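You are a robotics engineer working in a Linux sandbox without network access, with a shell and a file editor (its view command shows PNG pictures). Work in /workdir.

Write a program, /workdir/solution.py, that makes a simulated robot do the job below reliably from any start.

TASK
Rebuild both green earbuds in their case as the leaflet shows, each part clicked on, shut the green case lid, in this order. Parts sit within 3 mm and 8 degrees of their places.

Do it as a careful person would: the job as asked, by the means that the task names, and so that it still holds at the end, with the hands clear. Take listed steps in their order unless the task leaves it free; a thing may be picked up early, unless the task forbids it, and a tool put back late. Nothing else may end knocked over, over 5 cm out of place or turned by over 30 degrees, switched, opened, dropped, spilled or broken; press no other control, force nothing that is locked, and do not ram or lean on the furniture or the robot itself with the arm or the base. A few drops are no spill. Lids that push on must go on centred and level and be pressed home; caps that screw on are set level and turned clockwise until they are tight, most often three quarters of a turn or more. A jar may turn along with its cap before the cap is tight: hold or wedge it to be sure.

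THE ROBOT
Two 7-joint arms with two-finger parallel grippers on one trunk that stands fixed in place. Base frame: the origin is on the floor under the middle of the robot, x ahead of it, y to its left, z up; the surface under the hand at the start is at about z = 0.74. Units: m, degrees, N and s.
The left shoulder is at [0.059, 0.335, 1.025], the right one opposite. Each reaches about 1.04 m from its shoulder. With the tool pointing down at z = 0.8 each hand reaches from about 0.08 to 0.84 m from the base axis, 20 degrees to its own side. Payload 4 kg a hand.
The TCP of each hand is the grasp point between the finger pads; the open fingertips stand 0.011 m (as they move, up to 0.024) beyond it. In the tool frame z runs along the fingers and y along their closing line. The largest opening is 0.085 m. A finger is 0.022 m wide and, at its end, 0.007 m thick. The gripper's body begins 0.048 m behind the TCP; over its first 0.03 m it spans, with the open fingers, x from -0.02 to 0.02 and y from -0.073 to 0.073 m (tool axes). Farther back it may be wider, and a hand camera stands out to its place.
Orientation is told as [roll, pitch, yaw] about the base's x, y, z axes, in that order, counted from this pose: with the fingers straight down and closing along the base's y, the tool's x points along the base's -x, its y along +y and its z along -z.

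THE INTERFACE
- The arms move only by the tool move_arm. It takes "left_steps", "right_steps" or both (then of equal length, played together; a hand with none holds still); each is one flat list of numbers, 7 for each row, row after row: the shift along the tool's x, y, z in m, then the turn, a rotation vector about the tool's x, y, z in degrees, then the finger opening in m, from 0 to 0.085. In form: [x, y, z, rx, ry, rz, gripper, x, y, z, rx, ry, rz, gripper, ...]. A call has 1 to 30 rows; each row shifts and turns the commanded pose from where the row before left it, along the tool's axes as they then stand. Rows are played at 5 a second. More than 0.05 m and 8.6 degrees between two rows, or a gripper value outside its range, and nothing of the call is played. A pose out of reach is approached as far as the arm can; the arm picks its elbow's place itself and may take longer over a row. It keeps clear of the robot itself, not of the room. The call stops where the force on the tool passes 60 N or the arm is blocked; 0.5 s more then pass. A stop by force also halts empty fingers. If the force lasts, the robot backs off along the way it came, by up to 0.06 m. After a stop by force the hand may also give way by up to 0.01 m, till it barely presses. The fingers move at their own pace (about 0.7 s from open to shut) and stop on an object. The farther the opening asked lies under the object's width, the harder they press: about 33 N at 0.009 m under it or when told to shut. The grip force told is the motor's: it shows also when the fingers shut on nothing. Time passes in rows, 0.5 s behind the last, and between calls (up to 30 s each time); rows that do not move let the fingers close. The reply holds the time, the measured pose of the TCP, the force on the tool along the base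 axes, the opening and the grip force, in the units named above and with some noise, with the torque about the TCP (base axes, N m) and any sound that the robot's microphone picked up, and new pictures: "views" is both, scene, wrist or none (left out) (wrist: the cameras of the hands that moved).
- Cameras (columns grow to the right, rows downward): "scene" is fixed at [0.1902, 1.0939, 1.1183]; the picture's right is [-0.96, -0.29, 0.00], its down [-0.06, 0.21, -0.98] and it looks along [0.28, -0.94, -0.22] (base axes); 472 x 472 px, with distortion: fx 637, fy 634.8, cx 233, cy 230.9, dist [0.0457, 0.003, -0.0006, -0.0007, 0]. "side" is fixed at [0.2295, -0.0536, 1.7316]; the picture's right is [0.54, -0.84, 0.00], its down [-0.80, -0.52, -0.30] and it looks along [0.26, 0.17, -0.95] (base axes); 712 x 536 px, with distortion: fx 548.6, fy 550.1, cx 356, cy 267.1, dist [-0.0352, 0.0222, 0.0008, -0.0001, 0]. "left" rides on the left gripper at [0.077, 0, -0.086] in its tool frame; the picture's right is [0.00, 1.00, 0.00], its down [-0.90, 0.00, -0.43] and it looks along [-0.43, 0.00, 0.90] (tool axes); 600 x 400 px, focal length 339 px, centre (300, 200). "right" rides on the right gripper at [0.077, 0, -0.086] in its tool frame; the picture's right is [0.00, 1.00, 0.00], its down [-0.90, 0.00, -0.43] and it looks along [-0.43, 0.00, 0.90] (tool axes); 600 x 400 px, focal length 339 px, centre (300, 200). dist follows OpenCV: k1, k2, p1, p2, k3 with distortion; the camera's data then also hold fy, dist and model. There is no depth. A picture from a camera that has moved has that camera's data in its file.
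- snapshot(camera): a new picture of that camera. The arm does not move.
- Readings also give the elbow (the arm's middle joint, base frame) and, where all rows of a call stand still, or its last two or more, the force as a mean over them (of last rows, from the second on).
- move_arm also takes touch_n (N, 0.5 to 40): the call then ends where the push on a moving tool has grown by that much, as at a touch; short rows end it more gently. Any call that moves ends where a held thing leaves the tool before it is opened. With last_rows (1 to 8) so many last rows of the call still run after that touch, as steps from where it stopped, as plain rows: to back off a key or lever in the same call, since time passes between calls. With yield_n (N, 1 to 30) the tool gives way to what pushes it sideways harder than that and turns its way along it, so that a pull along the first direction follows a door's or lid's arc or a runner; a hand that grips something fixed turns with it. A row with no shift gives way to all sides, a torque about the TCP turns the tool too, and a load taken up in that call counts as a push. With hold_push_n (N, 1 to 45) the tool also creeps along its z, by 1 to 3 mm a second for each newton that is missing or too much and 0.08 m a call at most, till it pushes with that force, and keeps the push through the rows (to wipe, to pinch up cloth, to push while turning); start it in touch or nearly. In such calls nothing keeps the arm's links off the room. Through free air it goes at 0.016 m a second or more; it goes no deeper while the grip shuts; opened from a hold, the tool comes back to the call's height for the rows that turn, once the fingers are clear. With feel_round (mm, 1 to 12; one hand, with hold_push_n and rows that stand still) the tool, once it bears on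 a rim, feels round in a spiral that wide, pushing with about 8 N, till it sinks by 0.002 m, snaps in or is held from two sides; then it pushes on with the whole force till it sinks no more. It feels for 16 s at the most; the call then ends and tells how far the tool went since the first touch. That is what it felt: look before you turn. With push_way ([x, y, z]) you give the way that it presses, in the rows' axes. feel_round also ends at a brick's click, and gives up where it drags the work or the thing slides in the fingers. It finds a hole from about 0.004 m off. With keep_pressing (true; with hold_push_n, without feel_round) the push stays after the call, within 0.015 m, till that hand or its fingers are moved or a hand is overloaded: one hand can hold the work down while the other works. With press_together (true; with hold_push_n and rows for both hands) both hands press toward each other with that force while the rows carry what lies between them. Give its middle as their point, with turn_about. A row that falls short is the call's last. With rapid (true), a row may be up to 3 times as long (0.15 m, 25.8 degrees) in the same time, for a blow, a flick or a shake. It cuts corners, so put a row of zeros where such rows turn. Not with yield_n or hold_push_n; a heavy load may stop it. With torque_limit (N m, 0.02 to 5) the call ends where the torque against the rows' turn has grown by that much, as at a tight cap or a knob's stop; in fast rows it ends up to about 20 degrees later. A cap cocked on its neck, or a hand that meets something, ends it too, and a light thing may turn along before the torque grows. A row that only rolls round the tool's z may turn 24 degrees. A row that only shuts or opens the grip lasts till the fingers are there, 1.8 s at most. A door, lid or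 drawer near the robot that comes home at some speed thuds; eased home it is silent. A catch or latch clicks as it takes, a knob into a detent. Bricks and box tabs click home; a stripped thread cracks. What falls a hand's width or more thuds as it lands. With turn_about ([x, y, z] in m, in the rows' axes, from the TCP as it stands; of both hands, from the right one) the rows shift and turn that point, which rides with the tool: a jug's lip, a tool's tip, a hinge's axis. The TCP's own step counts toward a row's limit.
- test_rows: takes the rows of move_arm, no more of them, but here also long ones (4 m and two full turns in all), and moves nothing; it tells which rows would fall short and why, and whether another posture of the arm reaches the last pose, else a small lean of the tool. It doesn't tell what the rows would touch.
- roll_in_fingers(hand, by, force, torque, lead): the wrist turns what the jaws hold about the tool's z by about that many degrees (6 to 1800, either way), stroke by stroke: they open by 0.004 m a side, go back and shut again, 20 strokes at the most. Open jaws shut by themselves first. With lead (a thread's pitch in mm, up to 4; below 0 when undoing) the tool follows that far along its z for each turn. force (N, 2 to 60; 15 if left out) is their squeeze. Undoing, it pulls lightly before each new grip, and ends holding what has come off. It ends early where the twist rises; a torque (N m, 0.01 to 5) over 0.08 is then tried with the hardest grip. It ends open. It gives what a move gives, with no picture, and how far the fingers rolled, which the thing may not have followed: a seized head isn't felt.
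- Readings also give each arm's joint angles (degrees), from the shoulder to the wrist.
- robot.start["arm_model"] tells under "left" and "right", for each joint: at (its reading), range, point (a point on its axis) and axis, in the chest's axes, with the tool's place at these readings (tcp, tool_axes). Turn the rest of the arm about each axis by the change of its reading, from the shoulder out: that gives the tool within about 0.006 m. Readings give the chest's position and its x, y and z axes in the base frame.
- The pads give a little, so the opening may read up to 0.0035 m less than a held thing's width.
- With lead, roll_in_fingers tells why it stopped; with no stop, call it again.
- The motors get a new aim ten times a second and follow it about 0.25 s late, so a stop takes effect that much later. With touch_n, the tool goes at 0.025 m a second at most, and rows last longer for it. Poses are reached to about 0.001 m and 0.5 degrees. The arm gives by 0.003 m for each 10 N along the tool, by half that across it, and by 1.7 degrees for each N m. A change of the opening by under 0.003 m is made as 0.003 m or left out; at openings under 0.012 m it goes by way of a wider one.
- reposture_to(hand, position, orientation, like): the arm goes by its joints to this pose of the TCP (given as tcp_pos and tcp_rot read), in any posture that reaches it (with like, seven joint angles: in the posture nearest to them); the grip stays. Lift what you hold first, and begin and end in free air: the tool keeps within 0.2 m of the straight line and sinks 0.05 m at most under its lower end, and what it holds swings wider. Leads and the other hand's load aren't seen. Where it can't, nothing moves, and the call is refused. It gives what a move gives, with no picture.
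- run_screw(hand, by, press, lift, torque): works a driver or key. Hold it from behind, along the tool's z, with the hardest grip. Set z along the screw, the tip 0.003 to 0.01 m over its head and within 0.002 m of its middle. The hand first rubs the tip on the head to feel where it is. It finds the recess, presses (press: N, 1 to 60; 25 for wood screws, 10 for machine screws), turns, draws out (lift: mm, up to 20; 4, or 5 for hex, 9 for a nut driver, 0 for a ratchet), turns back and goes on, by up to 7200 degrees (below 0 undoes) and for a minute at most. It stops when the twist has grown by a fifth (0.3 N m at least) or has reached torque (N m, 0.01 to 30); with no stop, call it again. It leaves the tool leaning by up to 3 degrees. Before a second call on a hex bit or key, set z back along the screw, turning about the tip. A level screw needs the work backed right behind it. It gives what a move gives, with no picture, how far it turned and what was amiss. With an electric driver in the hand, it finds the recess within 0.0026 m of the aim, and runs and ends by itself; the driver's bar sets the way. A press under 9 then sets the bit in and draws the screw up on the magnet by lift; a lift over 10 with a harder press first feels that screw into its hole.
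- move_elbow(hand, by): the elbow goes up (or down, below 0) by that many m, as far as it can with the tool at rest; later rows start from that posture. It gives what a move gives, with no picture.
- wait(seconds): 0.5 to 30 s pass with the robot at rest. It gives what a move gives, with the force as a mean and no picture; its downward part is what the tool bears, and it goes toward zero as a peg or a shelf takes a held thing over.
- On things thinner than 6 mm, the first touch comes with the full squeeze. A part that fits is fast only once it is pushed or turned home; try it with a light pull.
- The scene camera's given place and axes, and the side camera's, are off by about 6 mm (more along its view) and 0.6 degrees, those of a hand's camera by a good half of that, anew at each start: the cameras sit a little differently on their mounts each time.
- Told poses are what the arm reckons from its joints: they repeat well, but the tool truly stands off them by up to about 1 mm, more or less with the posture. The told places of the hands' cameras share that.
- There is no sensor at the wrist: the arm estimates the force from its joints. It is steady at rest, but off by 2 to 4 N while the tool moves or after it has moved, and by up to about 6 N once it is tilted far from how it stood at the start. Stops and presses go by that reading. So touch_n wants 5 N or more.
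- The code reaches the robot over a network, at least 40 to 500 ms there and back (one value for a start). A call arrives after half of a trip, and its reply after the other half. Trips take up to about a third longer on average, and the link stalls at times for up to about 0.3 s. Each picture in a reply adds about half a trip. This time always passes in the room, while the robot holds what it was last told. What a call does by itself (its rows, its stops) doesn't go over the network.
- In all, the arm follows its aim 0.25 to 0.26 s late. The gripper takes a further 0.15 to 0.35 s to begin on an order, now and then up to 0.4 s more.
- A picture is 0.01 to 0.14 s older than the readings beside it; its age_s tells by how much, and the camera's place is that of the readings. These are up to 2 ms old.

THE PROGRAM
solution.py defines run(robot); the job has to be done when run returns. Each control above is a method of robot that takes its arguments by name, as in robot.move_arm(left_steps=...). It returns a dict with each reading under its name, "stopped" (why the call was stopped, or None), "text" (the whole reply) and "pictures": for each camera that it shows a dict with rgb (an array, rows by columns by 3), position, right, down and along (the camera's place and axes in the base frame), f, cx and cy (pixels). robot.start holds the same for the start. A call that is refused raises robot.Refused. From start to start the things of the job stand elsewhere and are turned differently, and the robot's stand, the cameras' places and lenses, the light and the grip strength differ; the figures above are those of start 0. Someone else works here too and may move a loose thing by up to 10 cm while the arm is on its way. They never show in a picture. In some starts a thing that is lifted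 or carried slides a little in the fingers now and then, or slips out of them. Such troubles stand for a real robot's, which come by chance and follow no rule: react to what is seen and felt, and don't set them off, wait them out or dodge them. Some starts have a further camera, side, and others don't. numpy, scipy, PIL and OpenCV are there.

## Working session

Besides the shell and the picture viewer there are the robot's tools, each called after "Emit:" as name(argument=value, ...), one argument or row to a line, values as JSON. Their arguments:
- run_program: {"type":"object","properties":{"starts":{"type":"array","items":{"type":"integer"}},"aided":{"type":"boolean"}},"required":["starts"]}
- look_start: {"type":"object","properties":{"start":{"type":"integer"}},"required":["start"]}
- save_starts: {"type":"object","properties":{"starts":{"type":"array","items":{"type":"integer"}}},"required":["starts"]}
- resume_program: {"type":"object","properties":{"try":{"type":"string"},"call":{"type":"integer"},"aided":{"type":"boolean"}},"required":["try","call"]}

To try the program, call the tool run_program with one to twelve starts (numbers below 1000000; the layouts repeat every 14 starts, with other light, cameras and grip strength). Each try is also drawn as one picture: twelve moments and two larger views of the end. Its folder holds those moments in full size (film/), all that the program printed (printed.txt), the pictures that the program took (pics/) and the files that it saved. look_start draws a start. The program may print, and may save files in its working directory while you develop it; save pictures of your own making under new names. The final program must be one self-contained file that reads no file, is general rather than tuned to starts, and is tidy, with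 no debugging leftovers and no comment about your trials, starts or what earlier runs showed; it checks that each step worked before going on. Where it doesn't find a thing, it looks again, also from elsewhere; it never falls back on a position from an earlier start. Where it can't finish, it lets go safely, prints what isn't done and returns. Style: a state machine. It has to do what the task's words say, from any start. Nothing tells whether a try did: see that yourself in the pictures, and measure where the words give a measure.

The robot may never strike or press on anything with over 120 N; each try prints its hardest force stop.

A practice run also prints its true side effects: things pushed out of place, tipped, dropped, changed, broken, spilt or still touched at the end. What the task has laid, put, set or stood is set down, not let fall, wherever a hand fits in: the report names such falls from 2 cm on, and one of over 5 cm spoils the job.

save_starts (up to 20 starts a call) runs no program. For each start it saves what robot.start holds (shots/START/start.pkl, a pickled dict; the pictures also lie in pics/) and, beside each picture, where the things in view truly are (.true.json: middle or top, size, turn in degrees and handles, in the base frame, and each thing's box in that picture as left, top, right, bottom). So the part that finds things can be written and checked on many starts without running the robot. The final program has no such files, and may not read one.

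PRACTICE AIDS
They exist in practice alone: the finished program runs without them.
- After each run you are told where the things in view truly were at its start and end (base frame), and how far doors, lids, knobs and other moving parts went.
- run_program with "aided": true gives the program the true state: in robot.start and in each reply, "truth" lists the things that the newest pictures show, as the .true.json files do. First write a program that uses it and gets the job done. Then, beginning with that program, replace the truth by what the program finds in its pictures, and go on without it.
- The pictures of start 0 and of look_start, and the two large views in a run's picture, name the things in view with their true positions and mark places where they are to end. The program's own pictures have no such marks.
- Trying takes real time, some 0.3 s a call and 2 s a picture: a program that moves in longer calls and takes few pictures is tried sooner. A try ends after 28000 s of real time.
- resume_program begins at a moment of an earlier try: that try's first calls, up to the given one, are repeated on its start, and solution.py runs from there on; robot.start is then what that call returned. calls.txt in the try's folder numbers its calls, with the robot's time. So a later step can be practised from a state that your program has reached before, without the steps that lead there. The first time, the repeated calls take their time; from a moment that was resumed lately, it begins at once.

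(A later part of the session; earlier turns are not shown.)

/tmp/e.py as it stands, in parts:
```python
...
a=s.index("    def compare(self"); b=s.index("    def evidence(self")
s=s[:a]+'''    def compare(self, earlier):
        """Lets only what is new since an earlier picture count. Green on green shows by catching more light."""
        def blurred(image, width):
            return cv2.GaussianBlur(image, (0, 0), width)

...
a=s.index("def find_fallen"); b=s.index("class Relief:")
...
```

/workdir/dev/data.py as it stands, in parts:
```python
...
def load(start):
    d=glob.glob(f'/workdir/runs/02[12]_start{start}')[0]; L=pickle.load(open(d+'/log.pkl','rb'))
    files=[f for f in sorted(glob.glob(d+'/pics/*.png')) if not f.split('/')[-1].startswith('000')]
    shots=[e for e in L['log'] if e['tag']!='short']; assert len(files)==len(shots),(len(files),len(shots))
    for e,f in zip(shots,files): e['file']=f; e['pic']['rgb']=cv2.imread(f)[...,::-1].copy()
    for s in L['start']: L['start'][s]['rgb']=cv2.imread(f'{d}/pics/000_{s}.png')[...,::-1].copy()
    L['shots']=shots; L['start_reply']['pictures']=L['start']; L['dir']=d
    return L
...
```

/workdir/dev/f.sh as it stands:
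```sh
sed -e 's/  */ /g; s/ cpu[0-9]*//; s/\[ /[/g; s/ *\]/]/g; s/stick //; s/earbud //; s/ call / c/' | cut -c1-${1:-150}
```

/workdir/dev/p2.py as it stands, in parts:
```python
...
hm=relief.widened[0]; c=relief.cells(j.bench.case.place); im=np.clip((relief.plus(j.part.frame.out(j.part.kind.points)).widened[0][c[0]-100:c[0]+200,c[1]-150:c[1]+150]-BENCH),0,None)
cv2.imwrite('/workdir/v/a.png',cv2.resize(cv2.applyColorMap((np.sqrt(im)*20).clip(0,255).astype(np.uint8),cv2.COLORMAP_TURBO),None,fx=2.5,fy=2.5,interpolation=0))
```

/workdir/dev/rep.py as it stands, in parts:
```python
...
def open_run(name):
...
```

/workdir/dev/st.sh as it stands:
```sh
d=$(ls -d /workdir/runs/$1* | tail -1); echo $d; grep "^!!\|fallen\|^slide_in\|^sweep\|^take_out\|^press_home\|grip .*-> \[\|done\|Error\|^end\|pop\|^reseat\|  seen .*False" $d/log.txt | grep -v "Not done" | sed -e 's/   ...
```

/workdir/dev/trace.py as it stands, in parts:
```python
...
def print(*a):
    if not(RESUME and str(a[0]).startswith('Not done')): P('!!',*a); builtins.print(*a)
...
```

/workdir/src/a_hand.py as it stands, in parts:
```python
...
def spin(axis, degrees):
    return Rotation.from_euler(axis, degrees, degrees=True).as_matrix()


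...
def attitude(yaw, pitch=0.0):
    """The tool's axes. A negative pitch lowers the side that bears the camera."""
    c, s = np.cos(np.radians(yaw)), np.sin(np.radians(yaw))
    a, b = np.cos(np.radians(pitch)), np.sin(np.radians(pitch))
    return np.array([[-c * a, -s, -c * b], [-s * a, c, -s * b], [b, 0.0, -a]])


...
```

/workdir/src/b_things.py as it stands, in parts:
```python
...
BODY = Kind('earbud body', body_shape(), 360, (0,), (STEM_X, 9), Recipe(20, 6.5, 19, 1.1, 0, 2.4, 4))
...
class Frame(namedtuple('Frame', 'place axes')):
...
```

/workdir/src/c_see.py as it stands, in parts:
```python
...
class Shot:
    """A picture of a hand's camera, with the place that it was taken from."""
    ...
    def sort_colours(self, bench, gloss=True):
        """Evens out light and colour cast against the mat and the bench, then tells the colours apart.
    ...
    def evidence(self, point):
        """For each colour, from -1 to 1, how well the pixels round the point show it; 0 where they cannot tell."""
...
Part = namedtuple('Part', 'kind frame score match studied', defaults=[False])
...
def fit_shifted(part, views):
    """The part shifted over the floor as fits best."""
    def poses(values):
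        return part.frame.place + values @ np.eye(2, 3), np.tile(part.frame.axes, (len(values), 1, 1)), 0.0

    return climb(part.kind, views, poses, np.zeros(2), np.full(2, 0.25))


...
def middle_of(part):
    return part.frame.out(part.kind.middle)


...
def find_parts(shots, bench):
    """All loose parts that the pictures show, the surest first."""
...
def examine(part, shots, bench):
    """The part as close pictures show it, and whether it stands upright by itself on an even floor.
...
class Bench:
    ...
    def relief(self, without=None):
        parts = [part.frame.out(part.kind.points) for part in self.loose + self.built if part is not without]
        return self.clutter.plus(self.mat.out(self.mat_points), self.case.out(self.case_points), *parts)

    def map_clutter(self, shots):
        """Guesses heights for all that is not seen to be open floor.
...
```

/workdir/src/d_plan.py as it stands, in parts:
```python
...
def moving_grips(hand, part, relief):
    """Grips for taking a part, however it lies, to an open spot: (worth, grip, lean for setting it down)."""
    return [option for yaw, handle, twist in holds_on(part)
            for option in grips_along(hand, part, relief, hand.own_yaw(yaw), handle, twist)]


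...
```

Emit:
run_program(
  starts=[167,150,143],
)

```text
start 167: the program ran to its end; ended at 2169 s after 1585 calls; force stops 0; side effects: none; picture: runs/067_start167/film.png
truly, at the start (base frame, m): earbud body middle [0.676, -0.035, 0.746], turned 134.0 degrees; earbud body middle [0.439, -0.122, 0.742], turned 116.0 degrees; stick battery middle [0.536, -0.033, 0.746], turned -75.0 degrees; stem board middle [0.611, -0.007, 0.748], turned -93.0 degrees; stem lid middle [0.624, 0.054, 0.747], turned -120.0 degrees; earbud speaker middle [0.567, 0.084, 0.747], turned 113.0 degrees; earbud dome middle [0.665, 0.154, 0.747], turned 172.0 degrees; soft ear tip middle [0.504, 0.151, 0.744], turned 115.0 degrees; stick battery middle [0.539, -0.233, 0.746], turned -89.0 degrees; stem board middle [0.566, -0.176, 0.749], turned -67.0 degrees; stem lid middle [0.619, -0.207, 0.747], turned -58.0 degrees; earbud speaker middle [0.746, -0.115, 0.743], turned 102.0 degrees; earbud dome middle [0.537, 0.018, 0.751], turned -5.0 degrees; soft ear tip middle [0.556, -0.115, 0.748], turned -102.0 degrees; green case lid middle [0.661, -0.07, 0.777], turned to 106.0 degrees (shut 0.0, open 106.0); purple wide plug middle [0.581, -0.418, 0.744], turned -90.0 degrees
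truly, at the end (base frame, m): earbud body middle [0.61, -0.084, 0.751], turned -180.0 degrees; earbud body middle [0.61, -0.056, 0.751], turned 180.0 degrees; stick battery middle [0.619, -0.084, 0.753], turned 1.0 degrees; stem board middle [0.619, -0.084, 0.756], turned 1.0 degrees; stem lid middle [0.619, -0.084, 0.756], turned 1.0 degrees; earbud speaker middle [0.597, -0.057, 0.754], turned 115.0 degrees; earbud dome middle [0.597, -0.084, 0.761], turned 169.0 degrees; soft ear tip middle [0.597, -0.084, 0.767], turned 87.0 degrees; stick battery middle [0.619, -0.056, 0.753], turned 0.0 degrees; stem board middle [0.619, -0.056, 0.756], turned 0.0 degrees; stem lid middle [0.619, -0.056, 0.756], turned 0.0 degrees; earbud speaker middle [0.597, -0.084, 0.754], turned 86.0 degrees; earbud dome middle [0.597, -0.056, 0.761], turned 164.0 degrees; soft ear tip middle [0.597, -0.056, 0.767], turned -129.0 degrees; green case lid middle [0.609, -0.07, 0.768], turned to -0.0 degrees (shut 0.0, open 106.0); purple lead middle [0.47, -0.444, 0.742]
truly, parts that move: green case lid turns from 0 (shut) to 106 (open) degrees: 106 at the start, -0 to 106 on the way, -0 at the end
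insert: the part slipped from the fingers
bring: the ear tip has slid in the fingers
Both earbuds are built and the lid is shut.

start 150: the program ran to its end; ended at 1834 s after 1275 calls; force stops 0; side effects: none; picture: runs/067_start150/film.png
truly, at the start (base frame, m): earbud body middle [0.525, 0.134, 0.745], turned 107.0 degrees; earbud body middle [0.458, -0.024, 0.742], turned 177.0 degrees; stick battery middle [0.54, -0.014, 0.746], turned -94.0 degrees; stem board middle [0.549, 0.06, 0.745], turned -101.0 degrees; stem lid middle [0.603, 0.036, 0.747], turned -73.0 degrees; earbud speaker middle [0.475, -0.132, 0.743], turned -125.0 degrees; earbud dome middle [0.587, 0.086, 0.751], turned -66.0 degrees; soft ear tip middle [0.62, 0.151, 0.744], turned 133.0 degrees; stick battery middle [0.641, -0.177, 0.746], turned -95.0 degrees; stem board middle [0.586, -0.15, 0.747], turned -107.0 degrees; stem lid middle [0.607, -0.218, 0.747], turned -85.0 degrees; earbud speaker middle [0.562, -0.276, 0.743], turned 132.0 degrees; earbud dome middle [0.538, -0.165, 0.751], turned -137.0 degrees; soft ear tip middle [0.413, -0.159, 0.744], turned -97.0 degrees; green case lid middle [0.661, -0.07, 0.777], turned to 106.0 degrees (shut 0.0, open 106.0); purple lead middle [0.47, -0.444, 0.742]
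truly, at the end (base frame, m): earbud body middle [0.61, -0.056, 0.751], turned 179.0 degrees; earbud body middle [0.61, -0.084, 0.751], turned -180.0 degrees; stick battery middle [0.62, -0.057, 0.753], turned 179.0 degrees; stem board middle [0.619, -0.084, 0.756], turned -180.0 degrees; stem lid middle [0.619, -0.057, 0.756], turned -1.0 degrees; earbud speaker middle [0.597, -0.057, 0.754], turned -126.0 degrees; earbud dome middle [0.597, -0.056, 0.761], turned -67.0 degrees; soft ear tip middle [0.597, -0.056, 0.767], turned 139.0 degrees; stick battery middle [0.619, -0.084, 0.753], turned 0.0 degrees; stem board middle [0.62, -0.057, 0.756], turned -1.0 degrees; stem lid middle [0.619, -0.084, 0.756], turned 1.0 degrees; earbud speaker middle [0.597, -0.084, 0.755], turned -138.0 degrees; earbud dome middle [0.597, -0.084, 0.761], turned -35.0 degrees; soft ear tip middle [0.597, -0.084, 0.767], turned -109.0 degrees; green case lid middle [0.608, -0.07, 0.768], turned to -0.0 degrees (shut 0.0, open 106.0); purple lead middle [0.47, -0.444, 0.742]
truly, parts that move: green case lid turns from 0 (shut) to 106 (open) degrees: 106 at the start, -0 to 106 on the way, -0 at the end
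bring: the ear tip has slid in the fingers
Both earbuds are built and the lid is shut.

start 143: the program ran to its end; ended at 2202 s after 1360 calls; force stops 0; side effects: none; picture: runs/067_start143/film.png
truly, at the start (base frame, m): earbud body middle [0.701, 0.049, 0.746], turned -66.0 degrees; earbud body middle [0.51, -0.093, 0.742], turned 155.0 degrees; stick battery middle [0.606, 0.082, 0.746], turned -73.0 degrees; stem board middle [0.634, 0.015, 0.746], turned -97.0 degrees; stem lid middle [0.659, 0.007, 0.749], turned -98.0 degrees; earbud speaker middle [0.786, 0.067, 0.743], turned -172.0 degrees; earbud dome middle [0.76, -0.085, 0.747], turned 15.0 degrees; soft ear tip middle [0.702, -0.136, 0.748], turned -27.0 degrees; stick battery middle [0.578, -0.094, 0.746], turned -104.0 degrees; stem board middle [0.634, -0.183, 0.745], turned -70.0 degrees; stem lid middle [0.61, -0.143, 0.747], turned -120.0 degrees; earbud speaker middle [0.528, -0.025, 0.743], turned -53.0 degrees; earbud dome middle [0.583, 0.011, 0.751], turned 138.0 degrees; soft ear tip middle [0.569, -0.034, 0.748], turned 40.0 degrees; green case lid middle [0.711, -0.07, 0.777], turned to 106.0 degrees (shut 0.0, open 106.0); green earbud case middle [0.658, -0.07, 0.748], turned -90.0 degrees
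truly, at the end (base frame, m): earbud body middle [0.647, 0.08, 0.747], turned 175.0 degrees; earbud body middle [0.66, -0.055, 0.751], turned -180.0 degrees; stick battery middle [0.606, 0.082, 0.746], turned -74.0 degrees; stem board middle [0.634, 0.015, 0.746], turned -97.0 degrees; stem lid middle [0.659, 0.007, 0.749], turned -98.0 degrees; earbud speaker middle [0.786, 0.067, 0.743], turned -172.0 degrees; earbud dome middle [0.76, -0.085, 0.747], turned 15.0 degrees; soft ear tip middle [0.702, -0.136, 0.748], turned -27.0 degrees; stick battery middle [0.578, -0.094, 0.746], turned -104.0 degrees; stem board middle [0.634, -0.183, 0.745], turned -70.0 degrees; stem lid middle [0.61, -0.143, 0.747], turned -120.0 degrees; earbud speaker middle [0.528, -0.025, 0.743], turned -53.0 degrees; earbud dome middle [0.583, 0.011, 0.751], turned 138.0 degrees; soft ear tip middle [0.569, -0.034, 0.748], turned 40.0 degrees; green case lid middle [0.712, -0.069, 0.777], turned to 106.0 degrees (shut 0.0, open 106.0); purple lead middle [0.52, -0.444, 0.742]
truly, parts that move: green case lid turns from 0 (shut) to 106 (open) degrees: 106 at the start, 106 to 106 on the way, 106 at the end
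grasp: the earbud body has moved
grasp: the right arm fell short
Not done: the earbud body of the right earbud.
Not done: the stick battery of the left earbud.
Not done: the stick battery of the right earbud.
Not done: the stem board of the left earbud.
Not done: the stem board of the right earbud.
Not done: the stem lid of the left earbud.
Not done: the stem lid of the right earbud.
Not done: the speaker of the left earbud.
Not done: the speaker of the right earbud.
Not done: the dome of the left earbud.
Not done: the dome of the right earbud.
Not done: the ear tip of the left earbud.
Not done: the ear tip of the right earbud.
Not done: shutting the lid.
```

```bash
cd /workdir; for s in 167 150 143; do head -1 runs/067_start$s/log.txt; grep -o "cpu[0-9]* mem[0-9]*" runs/067_start$s/log.txt | awk '{if($2!=p) printf "%s ",$0; p=$2}' | cut -c1-500; tail -1 runs/067_start$s/log.txt; done; grep -v "touch\|jaws\|outline\|shifted" runs/067_start143/log.txt | sh dev/f.sh 150 | head -70
```

```text
limits (-1, -1) (-1, -1)
cpu0 mem109 cpu0 mem137 cpu1 mem178 cpu8 mem423 cpu71 mem478 
end call 1585 cpu 74 pics 208
limits (-1, -1) (-1, -1)
cpu0 mem109 cpu0 mem137 cpu1 mem179 cpu9 mem423 cpu52 mem478 
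end call 1275 cpu 55 pics 182
limits (-1, -1) (-1, -1)
cpu0 mem110 cpu0 mem138 cpu1 mem179 cpu8 mem424 cpu19 mem477 cpu46 mem494 
end call 1360 cpu 257 pics 174
limits (-1, -1) (-1, -1)
wake l body c0 t0 mem110
find_mat l body c0 t0 mem110
calibrate l body c5 t9 mem138
survey r body c39 t61 mem179
 found eaker[-130 44]1.0; body[-148 -24]1.0; r tip[-89 35]1.0; dome[102 -16]0.9; r tip[44 -66]0.9; m lid[-48 -74]0.9; dome[-75 80]0.9; eaker[128 137]0
study r body c82 t88 mem424
 seen body [-148. -23.4 2.8] y-25 t0 s464 m0.99 True 3 pic30 
 grip right [-139.1 -27.6 1.1] y-25 p0 o20.0 sq6.5 floor 740.0 held [0. 0. 1.1] -> False
grasp r body c92 t138 mem424
!! grasp: the body has moved
recover r body c98 t147 mem424
inspect r body c99 t149 mem424
 fallen body [-61.2 -31.4 8.4] y-72 t10 s0 m1.00 pic34 
survey l body c111 t168 mem424
 found body[-218 44]1.0; eaker[-130 45]1.0; r tip[-88 36]1.0; dome[-74 81]0.9; dome[102 -15]0.9; eaker[128 138]0.9; r tip[44 -66]0.9; m lid[-47 -73]0.
study r body c144 t218 mem477
 seen body [-218.8 43.9 2.8] y-34 t0 s473 m0.99 True 3 pic46 
 grip right [-224.5 47.2 1.1] y-218 p0 o26.2 sq15.0 floor 740.0 held [16.2 -1.6 1.1] -> [-56.5 -150.9 5.1] y-180 p0
grasp r body c154 t237 mem477
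set_down r body c169 t268 mem477
study r body c178 t284 mem477
 seen body [-49.3 -150.5 6.8] y2 t0 s414 m0.92 True 3 pic50 
 grip right [-39.5 -150.1 5.1] y2 p0 o20.0 sq6.5 floor 744.0 held [0. 0. 1.1] -> False
grasp r body c191 t301 mem477
bring r body c210 t329 mem477
 inhand [-0.6 0.6] pic52 [-84.8 -40.8 40.9]
insert r body c216 t336 mem477
 press [11.2 13.8 11.] y-0 p0 f6.5 o9.6 g28 
press_home r body c235 t364 mem477
 press [2.8 13.5 12.7] y-0 p0 f4.7 o0.0 g30 
study r body c255 t393 mem477
 seen body [42.9 119.2 6.8] y114 t0 s403 m0.96 True 3 pic59 
 grip right [48. 115.2 9.2] y-90 p22 o26.2 sq15.0 floor 744.0 held [10. -9. 9.7] -> [-54.7 -153. 17.8] y-210 p0
grasp r body c268 t418 mem477
!! grasp: the right arm fell short
recover r body c273 t432 mem477
inspect r body c274 t434 mem477
 fallen body [-57.7 -42.4 10.3] y-70 t7 s0 m1.00 pic62 
survey r body c285 t447 mem477
 found eaker[-130 44]1.0; dome[102 -16]1.0; r tip[-89 35]1.0; eaker[128 137]0.9; dome[-75 80]0.9; m lid[-48 -74]0.9; r tip[44 -67]0.9; body[43 119]0.9
study l body c316 t493 mem494
 seen body [42.5 119.4 6.8] y114 t0 s409 m0.91 True 3 pic74 
 grip left [47.6 100.4 5.1] y90 p0 o26.2 sq15.0 floor 744.0 held [-27.9 9. 1.1] -> [-29.2 144.3 5.1] y0 p0
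grasp l body c328 t513 mem494
set_down l body c344 t545 mem494
study l body c353 t561 mem494
 seen body [-10.9 149.5 6.8] y25 t0 s420 m0.92 True 3 pic78 
 grip left [-22.2 144.2 5.1] y30 p0 o26.2 sq15.0 floor 744.0 held [-22.2 -1.8 1.1] -> [-22.7 150.3 5.1] y0 p0
grasp l body c367 t577 mem494
set_down l body c380 t606 mem494
study l body c389 t620 mem494
 seen body [-10.3 143.8 6.8] y-5 t0 s424 m0.93 True 3 pic82 
 grip left [-28.5 143.3 7.4] y15 p12 o26.2 sq15.0 floor 744.0 held [-27.1 -7.5 -2.3] -> [-27.6 144.2 7.7] y30 p0
grasp l body c403 t636 mem494
set_down l body c417 t667 mem494
study l body c426 t682 mem494
 seen body [-10.8 148.6 6.8] y8 t0 s421 m0.93 True 3 pic86 
 grip left [-30.2 144.1 9.2] y22 p22 o26.2 sq15.0 floor 744.0 held [-28.9 -5.7 -6.] -> [-29.4 152.5 9.] y0 p0
grasp l body c440 t697 mem494
set_down l body c453 t724 mem494
study l body c462 t740 mem494
 seen body [-10. 147.9 6.8] y-18 t0 s429 m0.94 True 3 pic90 
 grip left [-29.4 151.7 5.1] y180 p0 o26.2 sq15.0 floor 744.0 held [28.7 6.9 1.1] -> [-29. 143. 5.1] y210 p0
grasp l body c476 t757 mem494
set_down l body c504 t806 mem494
study l body c513 t820 mem494
 seen body [-10.3 149.8 6.8] y13 t0 s424 m0.93 True 3 pic94 
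 grip left [4.2 153. 5.1] y193 p0 o18.0 sq6.8 floor 744.0 held [-5.1 -0. 1.1] -> [4.6 149.3 5.1] y180 p0
grasp l body c527 t842 mem494
```

```bash
cd /workdir && ls runs/066_start150/pics/*.png | wc -l; python3 - <<'E'
import glob,json,re
fs=sorted(glob.glob('runs/066_start150/pics/*.json'),key=lambda f:int(f.split('/')[-1].split('_')[0]))
print(json.load(open(fs[10])).keys())
for i,f in enumerate(fs):
    j=json.load(open(f)); p=j.get('position')
    if 70<i<135: print(f.split('/')[-1][:-5],[round(1000*a-b) for a,b in zip(p,(608,-70,740))],end='; ')
E
```

```text
169
dict_keys(['position', 'right', 'down', 'along', 'f', 'cx', 'cy', 'age_s'])
443_right [-105, -81, 141]; 448_right [7, -26, 152]; 476_right [-76, 57, 155]; 479_right [-76, -60, 154]; 482_right [-143, -1, 142]; 489_right [-156, 0, 105]; 501_right [-191, -1, 120]; 506_right [-81, 14, 122]; 531_right [-81, 69, 151]; 534_right [-48, 0, 212]; 537_right [-80, -70, 152]; 542_right [-76, 190, 152]; 546_right [-77, 72, 152]; 549_right [-144, 131, 141]; 557_right [-77, 35, 106]; 571_right [-191, 0, 120]; 576_right [-80, -14, 123]; 621_right [-80, 70, 152]; 625_right [-50, 0, 211]; 628_right [-80, -70, 151]; 636_right [-80, 69, 151]; 639_right [-49, 0, 212]; 642_right [-80, -70, 152]; 663_right [-79, 70, 152]; 666_right [-50, 0, 212]; 669_right [-80, -70, 151]; 689_right [-80, 69, 152]; 692_right [-50, 0, 212]; 695_right [-79, -71, 152]; 703_right [-81, 69, 151]; 706_right [-49, 0, 211]; 709_right [-80, -70, 153]; 717_right [-80, 70, 152]; 720_right [-51, -1, 212]; 723_right [-80, -70, 151]; 744_right [-80, 70, 152]; 747_right [-50, -1, 211]; 750_right [-80, -70, 152]; 770_right [-80, 70, 152]; 773_right [-49, -1, 212]; 776_right [-80, -70, 152]; 796_right [-81, 70, 152]; 799_right [-50, -1, 211]; 803_right [-80, -70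, 152]; 822_right [-80, 69, 152]; 825_right [-50, 0, 212]; 828_right [-80, -71, 151]; 849_right [-81, 69, 152]; 852_right [-50, 0, 211]; 855_right [-80, -71, 152]; 863_right [-79, 70, 152]; 866_right [-50, 0, 212]; 869_right [-81, -70, 152]; 890_right [-81, 70, 152]; 893_right [-48, -1, 212]; 896_right [-79, -72, 151]; 917_right [-80, 70, 151]; 920_right [-50, -1, 212]; 923_right [-81, -70, 152]; 943_right [-80, 71, 152]; 946_right [-50, -1, 211]; 949_right [-80, -70, 152]; 968_right [-79, 70, 151]; 971_right [-50, 0, 212]; 
```

```bash
cd /workdir && cat > dev/pk.py <<'E'
"""pk.py RUN cx,cy(mm) half n n n ... -> v/a.png, crops round a base-frame point; pictures by file number"""
import sys,glob,json,cv2,numpy as np
d='/workdir/runs/'+sys.argv[1]+'/pics/'; c=np.array([*map(float,sys.argv[2].split(',')),753.])/1000; ims=[]
for n in sys.argv[4:]:
    f=glob.glob(d+'%03d_*.png'%int(n))[0]; j=json.load(open(f[:-3]+'json')); v=c-j['position']
    z=v@j['along']; p=(j['cx']+j['f']*(v@j['right'])/z,j['cy']+j['f']*(v@j['down'])/z); h=int(j['f']*float(sys.argv[3])/1000/z)
    im=cv2.resize(cv2.getRectSubPix(cv2.imread(f),(2*h,2*h),p),(240,240),interpolation=cv2.INTER_CUBIC); cv2.putText(im,n,(4,14),0,0.5,(0,255,255),1); ims.append(im)
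ims+=[ims[0]*0]*(-len(ims)%5)
cv2.imwrite('/workdir/v/a.png',np.vstack([np.hstack(ims[i:i+5]) for i in range(0,len(ims),5)]))
E
python3 dev/pk.py 066_start150 608,-70 50 534 571 576 625 639 666 692 706 747 773 799 825 852 893 971; sed -n '455,505p' runs/066_start150/calls.txt | awk '{printf "%s:%s ",$1,$2}'
```

```text
455:666.5 456:667.5 457:669.3 458:670.7 459:672.1 460:673.4 461:674.8 462:676.1 463:677.4 464:678.7 465:680.1 466:681.5 467:682.8 468:684.2 469:687.2 470:688.6 471:689.9 472:691.2 473:692.4 474:694.1 475:696.0 476:696.4 477:698.0 478:699.1 479:701.0 480:702.0 481:702.4 482:704.3 483:705.4 484:705.8 485:707.8 486:708.7 487:709.3 488:711.1 489:712.2 490:715.1 491:716.1 492:716.5 493:718.7 494:719.6 495:720.0 496:722.0 497:722.9 498:723.7 499:724.0 500:725.1 501:726.9 502:728.1 503:734.8 504:737.5 505:738.5 
```

View /workdir/v/a.png

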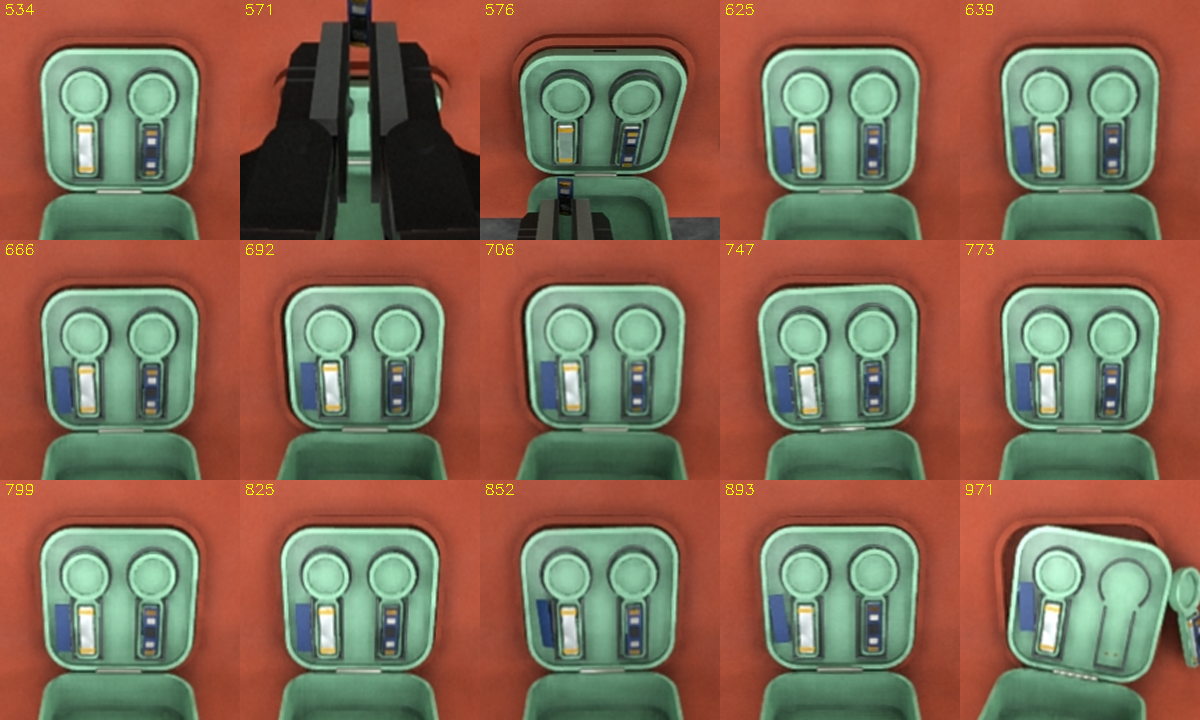

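```bash
cd /workdir && sed -n '503,565p' runs/066_start150/calls.txt | awk '{printf "%s:%.1f%s ",$1,$2-p,($4=="move_arm"?"":"T"); p=$2}'; echo; echo first board; sed -n '440,476p' runs/066_start150/calls.txt | awk '{printf "%s:%.1f%s ",$1,$2-p,($4=="move_arm"?"":"T"); p=$2}'; echo; grep -h -A12 "^insert . stem board" runs/06[0-7]_*/log.txt | grep -E "^insert|touch|dab|press|heard" | sh dev/f.sh 120 | awk '/^insert/{printf "\n"; next} /heard/{next} {printf "%s|",$0}' | sed 's/y-\?0 p-18//g; s/ o[0-9.]* g[0-9]*//g' | cut -c1-170 | head -70
```

```text
503:734.8 504:2.7 505:1.0 506:1.6 507:1.4 508:2.3 509:1.4 510:1.3 511:1.3 512:1.3 513:1.6 514:0.3T 515:1.3 516:6.8 517:2.3 518:1.0 519:0.5T 520:1.5 521:1.1 522:2.2 523:1.0 524:1.8 525:1.4 526:1.3 527:1.4 528:1.3 529:1.4 530:1.4 531:1.3 532:1.5 533:1.3 534:1.3 535:3.0 536:1.4 537:1.3 538:1.3 539:1.4 540:1.3 541:1.2 542:1.7 543:1.3 544:1.2 545:2.7 546:3.3 547:1.4 548:1.4 549:1.3 550:1.3 551:1.4 552:1.3 553:1.3 554:1.4 555:1.4 556:1.4 557:1.3 558:1.4 559:1.7 560:1.4 561:1.1 562:1.2 563:0.7T 564:1.5 565:4.2 
first board
440:646.4 441:1.5 442:2.3 443:1.3 444:1.4 445:1.2 446:1.3 447:1.8 448:0.2T 449:1.4 450:1.5 451:1.0 452:0.4T 453:1.5 454:1.1 455:2.2 456:1.0 457:1.8 458:1.4 459:1.4 460:1.3 461:1.4 462:1.3 463:1.3 464:1.3 465:1.4 466:1.4 467:1.3 468:1.4 469:3.0 470:1.4 471:1.3 472:1.3 473:1.2 474:1.7 475:1.9 476:0.4T 

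 touch [23.2 14.2 17.1]  f3.0 | press [23.2 14.2 17.1]  f3.0 <snap>| touch [-24.6 91.6 5.3] y-261 p-12 f3.0 |
 touch [23.7 -13.2 17.]  f3.3 | press [23.7 -13.2 17.]  f3.3 <snap>| touch [-47.2 -74.1 3.2] y-120 p-0 f3.1 |
 touch [22.7 13.5 16.4]  f5.6 | press [22.7 13.5 16.4]  f5.6 <snap>| touch [-77. 61.2 4.6] y-0 p0 f4.5 |
 touch [22.2 -12.5 17.]  f3.4 | press [22.2 -12.5 17.]  f3.4 <snap>| touch [34.5 -122.2 2.8] y-104 p0 f2.9 |
 touch [22.3 13.8 18.1]  f4.8 | press [22.3 13.8 18.1]  f4.8 <snap>|
 touch [21.8 14. 17.3]  f5.4 | press [21.8 14. 17.3]  f5.4 <snap>| touch [-37.9 48.5 6.9] y-81 p-18 f2.9 |
 touch [21.5 -12.9 16.6]  f3.4 | press [21.5 -12.9 16.6]  f3.4 <snap>| touch [28.8 -153.4 3.5] y-81 p0 f2.4 |
 touch [22.6 13.1 17.6]  f2.1 | press [22.6 13.1 17.6]  f2.1 <snap>|
 touch [23.7 -12.8 17.3]  f3.5 | press [23.7 -12.8 17.3]  f3.5 <snap>| touch [11.1 -137.2 3.4] y-57 p0 f3.9 |
 touch [22. 14.7 16.5]  f3.3 | press [22. 14.7 16.5]  f3.3 <snap>| touch [-58.9 -9.8 5.4] y90 p12 f2.5 |
 touch [22.7 -13.1 16.7]  f3.7 | press [22.7 -13.1 16.7]  f3.7 <snap>| touch [10.2 155.4 3.] y69 p-0 f4.2 |
 touch [22. 13.5 17.5]  f5.3 | press [22. 13.5 17.5]  f5.3 <snap>| touch [-60.5 0.7 5.9] y0 p-0 f3.0 |
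 touch [21.9 -13.8 17.7]  f3.6 | press [21.9 -13.8 17.7]  f3.6 <snap>| touch [-66.1 52.6 3.7] y89 p-0 f3.6 |
 touch [23.1 14. 17.3]  f3.5 | press [23.1 14. 17.3]  f3.5 <snap>|
 touch [23. -13.8 17.3]  f4.4 | press [23. -13.8 17.3]  f4.4 <snap>| touch [20.4 143.6 3.7] y70 p-0 f3.7 |
 touch [22.6 13.8 17.8]  f3.7 | press [22.6 13.8 17.8]  f3.7 <snap>| touch [-25.4 90.2 6.] y-262 p-12 f4.9 |
 touch [22.2 -13.6 17.]  f2.6 | press [22.2 -13.6 17.]  f2.6 <snap>| touch [-48.1 -73.6 3.7] y-120 p0 f4.2 |
 touch [23.2 13.3 17.6]  f4.6 | press [23.2 13.3 17.6]  f4.6 <snap>| touch [42.9 -63.9 7.1] y65 p-18 f3.7 |
 touch [22.8 -13.1 17.8]  f3.2 | press [22.8 -13.1 17.8]  f3.2 <snap>| touch [47.5 121. 3.6] y113 p0 f3.8 |
 touch [22.9 14.8 17.]  f4.3 | press [22.9 14.8 17.]  f4.3 <snap>| touch [-34.6 88.6 7.] y-274 p-18 f2.7 |
 touch [22.6 -12.6 17.4]  f4.9 | press [22.6 -12.6 17.4]  f4.9 <snap>| touch [15.5 -103.2 2.9] y-159 p0 f5.3 |
 touch [22.7 14. 17.4]  f1.5 | press [22.7 14. 17.4]  f1.5 <snap>|
 touch [22.7 -13.7 17.6]  f2.8 | press [22.7 -13.7 17.6]  f2.8 <snap>| touch [20.2 144.1 3.5] y70 p0 f2.6 |
 touch [22.6 14.7 17.2]  f3.1 | press [22.6 14.7 17.2]  f3.1 <snap>| touch [13.1 87.6 6.3] y-85 p-12 f1.8 |
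 touch [22.8 -12.8 15.9]  f0.2 | press [22.8 -12.8 15.9]  f0.2 <snap>| touch [-72.4 18.1 3.7] y-94 p-0 f2.2 |
 touch [21.9 13.1 17.2]  f1.8 | press [21.9 13.1 17.2]  f1.8 <snap>|
 touch [20.8 -13.4 18.1]  f3.8 | press [20.8 -13.4 18.1]  f3.8 <snap>| touch [-10.6 -157.5 3.8] y-85 p0 f2.1 |
 touch [22.8 13.4 17.4]  f4.1 | press [22.8 13.4 17.4]  f4.1 <snap>| touch [-44.8 62.5 5.1] y-158 p12 f3.3 |
 touch [21.8 -13.6 15.6]  f2.8 | press [21.8 -13.6 15.6]  f2.8 <snap>| touch [10.4 155. 3.4] y70 p-0 f2.8 |
 touch [23.2 12.7 18.2]  f3.6 | press [23.2 12.7 18.2]  f3.6 <snap>| touch [42.5 -63.5 7.6] y66 p-18 f2.8 |
 touch [22.1 -13.9 18.2]  f4.1 | press [22.1 -13.9 18.2]  f4.1 <snap>| touch [46.1 121.2 4.2] y113 p0 f1.9 |
 touch [21.8 14.2 17.4]  f4.4 | press [21.8 14.2 17.4]  f4.4 <snap>| touch [-55.4 -0.1 6.6] y0 p0 f2.9 |
 touch [21.3 -13.4 17.4]  f3.6 | press [21.3 -13.4 17.4]  f3.6 <snap>| touch [10.9 -137.5 3.5] y-58 p0 f3.5 |
 touch [22.3 13.4 17.9]  f2.7 | press [22.3 13.4 17.9]  f2.7 <snap>| touch [-57.4 140. 7.5] y-281 p-18 f3.8 |
 touch [22. -12.9 17.9]  f4.0 | press [22. -12.9 17.9]  f4.0 <snap>| touch [-2.2 -149.2 4.1] y-85 p-0 f3.5 |
 touch [22.3 14.1 17.8]  f4.5 | press [22.3 14.1 17.8]  f4.5 <snap>| touch [-59.8 -6.8 4.] y-90 p0 f2.2 |
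 touch [22.8 -12.8 17.8]  f3.3 | press [22.8 -12.8 17.8]  f3.3 <snap>| touch [11. -137.5 3.9] y-57 p0 f2.7 |
```

```bash
cd /workdir && python3 - <<'E'
import cv2,numpy as np
d='runs/066_start150/pics/'
ims=[cv2.resize(cv2.imread(d+f'{n}_right.png')[y:y+100,250:350],(300,300),interpolation=cv2.INTER_CUBIC) for n,y in ((501,215),(506,215),(571,215),(576,215))]
cv2.imwrite('v/a.png',np.hstack(ims))
E
for k in "earbud body" "stick battery" "stem board" "stem lid" speaker dome "ear tip"; do echo "$k: insert $(cat runs/06[0257]_*/log.txt runs/059_*/log.txt | grep -c "^insert . $k") press_home $(cat runs/06[0257]_*/log.txt runs/059_*/log.txt | grep -c "^press_home . $k")"; done; cat runs/06[0257]_*/log.txt runs/059_*/log.txt | grep "^!!" | sort | uniq -c | sort -rn | grep -v "Not done"
```

```text
earbud body: insert 45 press_home 45
stick battery: insert 45 press_home 45
stem board: insert 43 press_home 0
stem lid: insert 42 press_home 0
speaker: insert 42 press_home 5
dome: insert 43 press_home 0
ear tip: insert 42 press_home 42
     20 !! Both earbuds are built and the lid is shut.
     14 !! shut_lid: the right hand has no clear way
     14 !! grasp: the fingers did not come down on the floor
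      8 !! set_down: the right hand has no clear way
      8 !! grasp: the fingers missed the stem board
      7 !! bring: the ear tip has slid in the fingers
      6 !! grasp: the part slipped from the fingers
      5 !! grasp: the fingers missed the earbud body
      4 !! set_down: the part slipped from the fingers
      3 !! bring: the part slipped from the fingers
      2 !! grasp: the right arm fell short
      2 !! grasp: the fingers missed the stick battery
      2 !! bring: the stem board has slid in the fingers
      2 !! No stem board is in sight.
      1 !! study: there is no good view of the dome
      1 !! study: the speaker is not where it was seen
      1 !! study: the speaker is no longer where it was seen
      1 !! shut_lid: the right arm fell short
      1 !! recover: the right arm fell short
      1 !! press_home: the stick battery did not go home
      1 !! insert: the part slipped from the fingers
      1 !! grasp: the fingers missed the stem lid
      1 !! grasp: the fingers missed the ear tip
      1 !! grasp: the earbud body has moved
      1 !! bring: the earbud body has slid in the fingers
```

View /workdir/v/a.png

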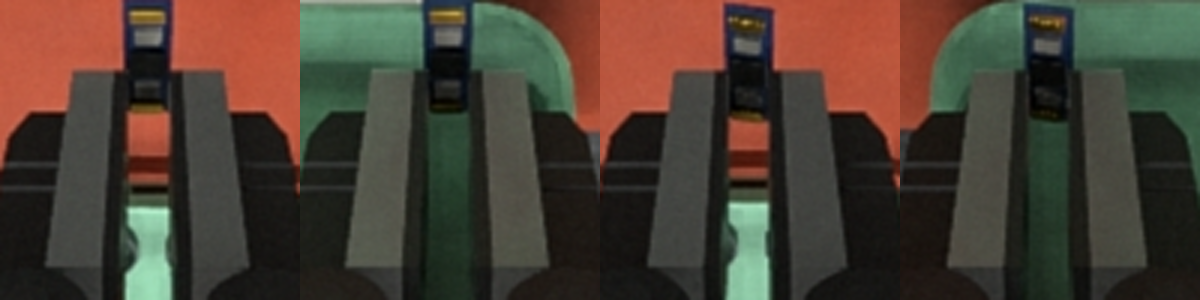

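```bash
cd /workdir && for s in 151 152 167 158; do stat -c '%y %n' runs/066_start$s/calls.txt runs/066_start$s/film.png $(ls runs/066_start$s/pics/*.png | sort -V | sed -n '6p;$p') | cut -c12-19,36-; done; python3 - <<'E'
import glob,json,cv2,numpy as np
fs=sorted(glob.glob('runs/066_start167/pics/*.json'),key=lambda f:int(f.split('/')[-1].split('_')[0]))
for f in fs[-6:]:
    j=json.load(open(f)); print(f.split('/')[-1],[round(1000*a-b) for a,b in zip(j['position'],(608,-70,740))],np.round(j['along'],2))
cv2.imwrite('v/a.png',np.hstack([cv2.imread(f[:-4]+'png') for f in fs[-2:]]))
E
sed -n '440,510p' runs/066_start167/calls.txt | awk '{printf "%s:%.1f%s ",$1,$2-p,($4=="move_arm"?"":"T"); p=$2}'
```

```text
00:00:00 runs/066_start151/calls.txt
00:00:00 runs/066_start151/film.png
00:00:00 runs/066_start151/pics/002_right.png
00:00:00 runs/066_start151/pics/1361_left.png
00:00:00 runs/066_start152/calls.txt
00:00:00 runs/066_start152/film.png
00:00:00 runs/066_start152/pics/002_right.png
00:00:00 runs/066_start152/pics/1483_right.png
00:00:00 runs/066_start167/calls.txt
00:00:00 runs/066_start167/film.png
00:00:00 runs/066_start167/pics/002_right.png
00:00:00 runs/066_start167/pics/565_right.png
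00:00:00 runs/066_start158/calls.txt
00:00:00 runs/066_start158/film.png
00:00:00 runs/066_start158/pics/005_right.png
00:00:00 runs/066_start158/pics/1654_right.png
545_right.json [-140, -330, 260] [ 0.43 -0.   -0.9 ]
548_right.json [-9, -329, 260] [ 0.43  0.   -0.9 ]
552_right.json [-44, -210, 151] [ 0.44  0.   -0.9 ]
555_right.json [-111, -149, 142] [ 0.43 -0.   -0.9 ]
559_right.json [2, -96, 153] [ 0.31 -0.3  -0.9 ]
565_right.json [-96, -150, 133] [ 0.43  0.01 -0.9 ]
440:739.8 441:1.9 442:0.2T 443:1.2 444:5.5 445:3.5 446:1.3 447:1.0 448:1.6 449:0.2T 450:6.4 451:0.2T 452:1.9 453:1.0 454:6.5 455:0.8 456:0.4T 457:2.0 458:0.9 459:0.3T 460:1.9 461:0.8 462:3.2T 463:1.7 464:1.0 465:3.1 466:0.8 467:0.4T 468:2.0 469:0.9 470:0.2T 471:2.2 472:0.8 473:0.3T 474:4.3 475:0.2T 476:1.8 477:1.1 478:3.1 479:0.8 480:0.3T 481:2.0 482:0.9 483:0.3T 484:2.0 485:0.9 486:0.3T 487:3.2 488:0.9 489:0.3T 490:2.0 491:0.9 492:0.3T 493:2.0 494:0.9 495:30.2T 496:2.4 497:0.9 498:0.3T 499:1.9 500:0.8 501:0.6T 502:1.0 503:2.5 504:0.9 505:0.7T 506:0.2T 507:1.8 508:1.0 509:2.5 510:0.9 
```

View /workdir/v/a.png

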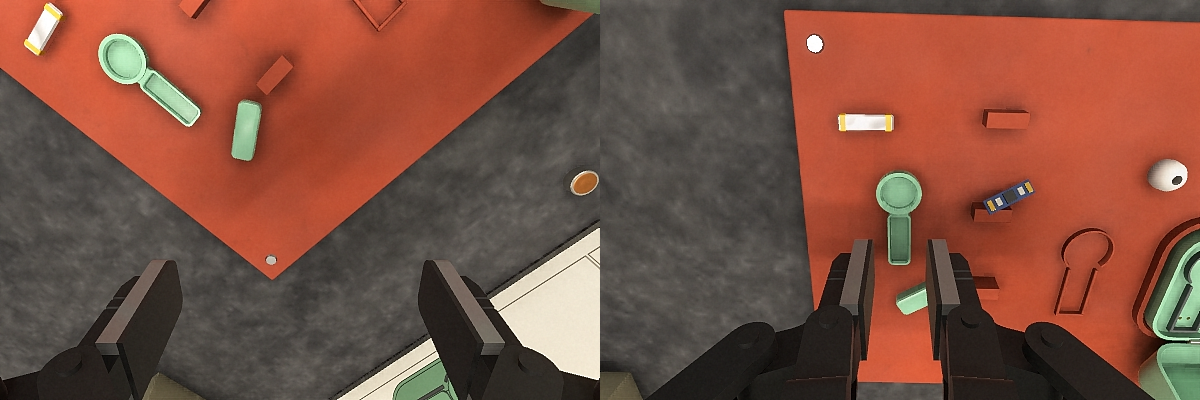

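```bash
cd /workdir/dev && cat > m1.py <<'E'
from rep import *
import json,tracemalloc,resource
keep,fits,u,H=open_run('067_start167')
o=[f for f in fits if f[0]=='find'][0][1]
tracemalloc.start()
def peak(n): print(n,[v>>20 for v in tracemalloc.get_traced_memory()],resource.getrusage(0).ru_maxrss>>10,round(time.process_time(),1)); tracemalloc.reset_peak()
(shots,bench),r=u(o); peak('load')
for s in shots: s.sort_colours(bench)
peak('sort'); bench.map_clutter(shots); peak('map'); h=bench.clutter.widened[0]; print(len(shots),h.sum(dtype=float)); parts=find_parts(shots,bench); peak('find'); print(len(parts),sum(p.score for p in parts))
o=[f for f in fits if f[0]=='examine'][0][1]; (part,sh,b),r=u(o)
for s in sh: s.sort_colours(b)
examine(part,sh,b); peak('examine'); rel=b.relief(); list(moving_grips(H[1],r[0],rel)); peak('grips')
tracemalloc.stop()
if len(sys.argv)>1:
    f='/workdir/runs/066_start167/pics/565_right'; j=json.load(open(f+'.json')); j['rgb']=cv2.imread(f+'.png')[...,::-1]; h=H[1]; rng=np.random.default_rng(0); h.opening=20
    for i in range(300):
        h.tcp=1000*np.array(j['position'])-attitude(2)@[77,0,-86]+rng.normal(0,.5,3); s=Shot(h,j).sort_colours(bench)
        p=Part(BODY,Frame(np.array([589,-218.5,744])+rng.normal(0,.5,3)*[1,1,0],spin('z',2)),400,.9); q=fit_shifted(p,[s.evidence(middle_of(p))])
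    print('ok',q.match)
E
python3 m1.py x
```

```text
load [34, 49] 183 0.7
sort [124, 140] 255 1.2
map [124, 265] 398 2.2
9 814846362.6362305
find [128, 204] 398 6.9
14 1667.5148181915283
examine [175, 256] 415 8.0
grips [182, 198] 415 12.0
ok 0.975864
```

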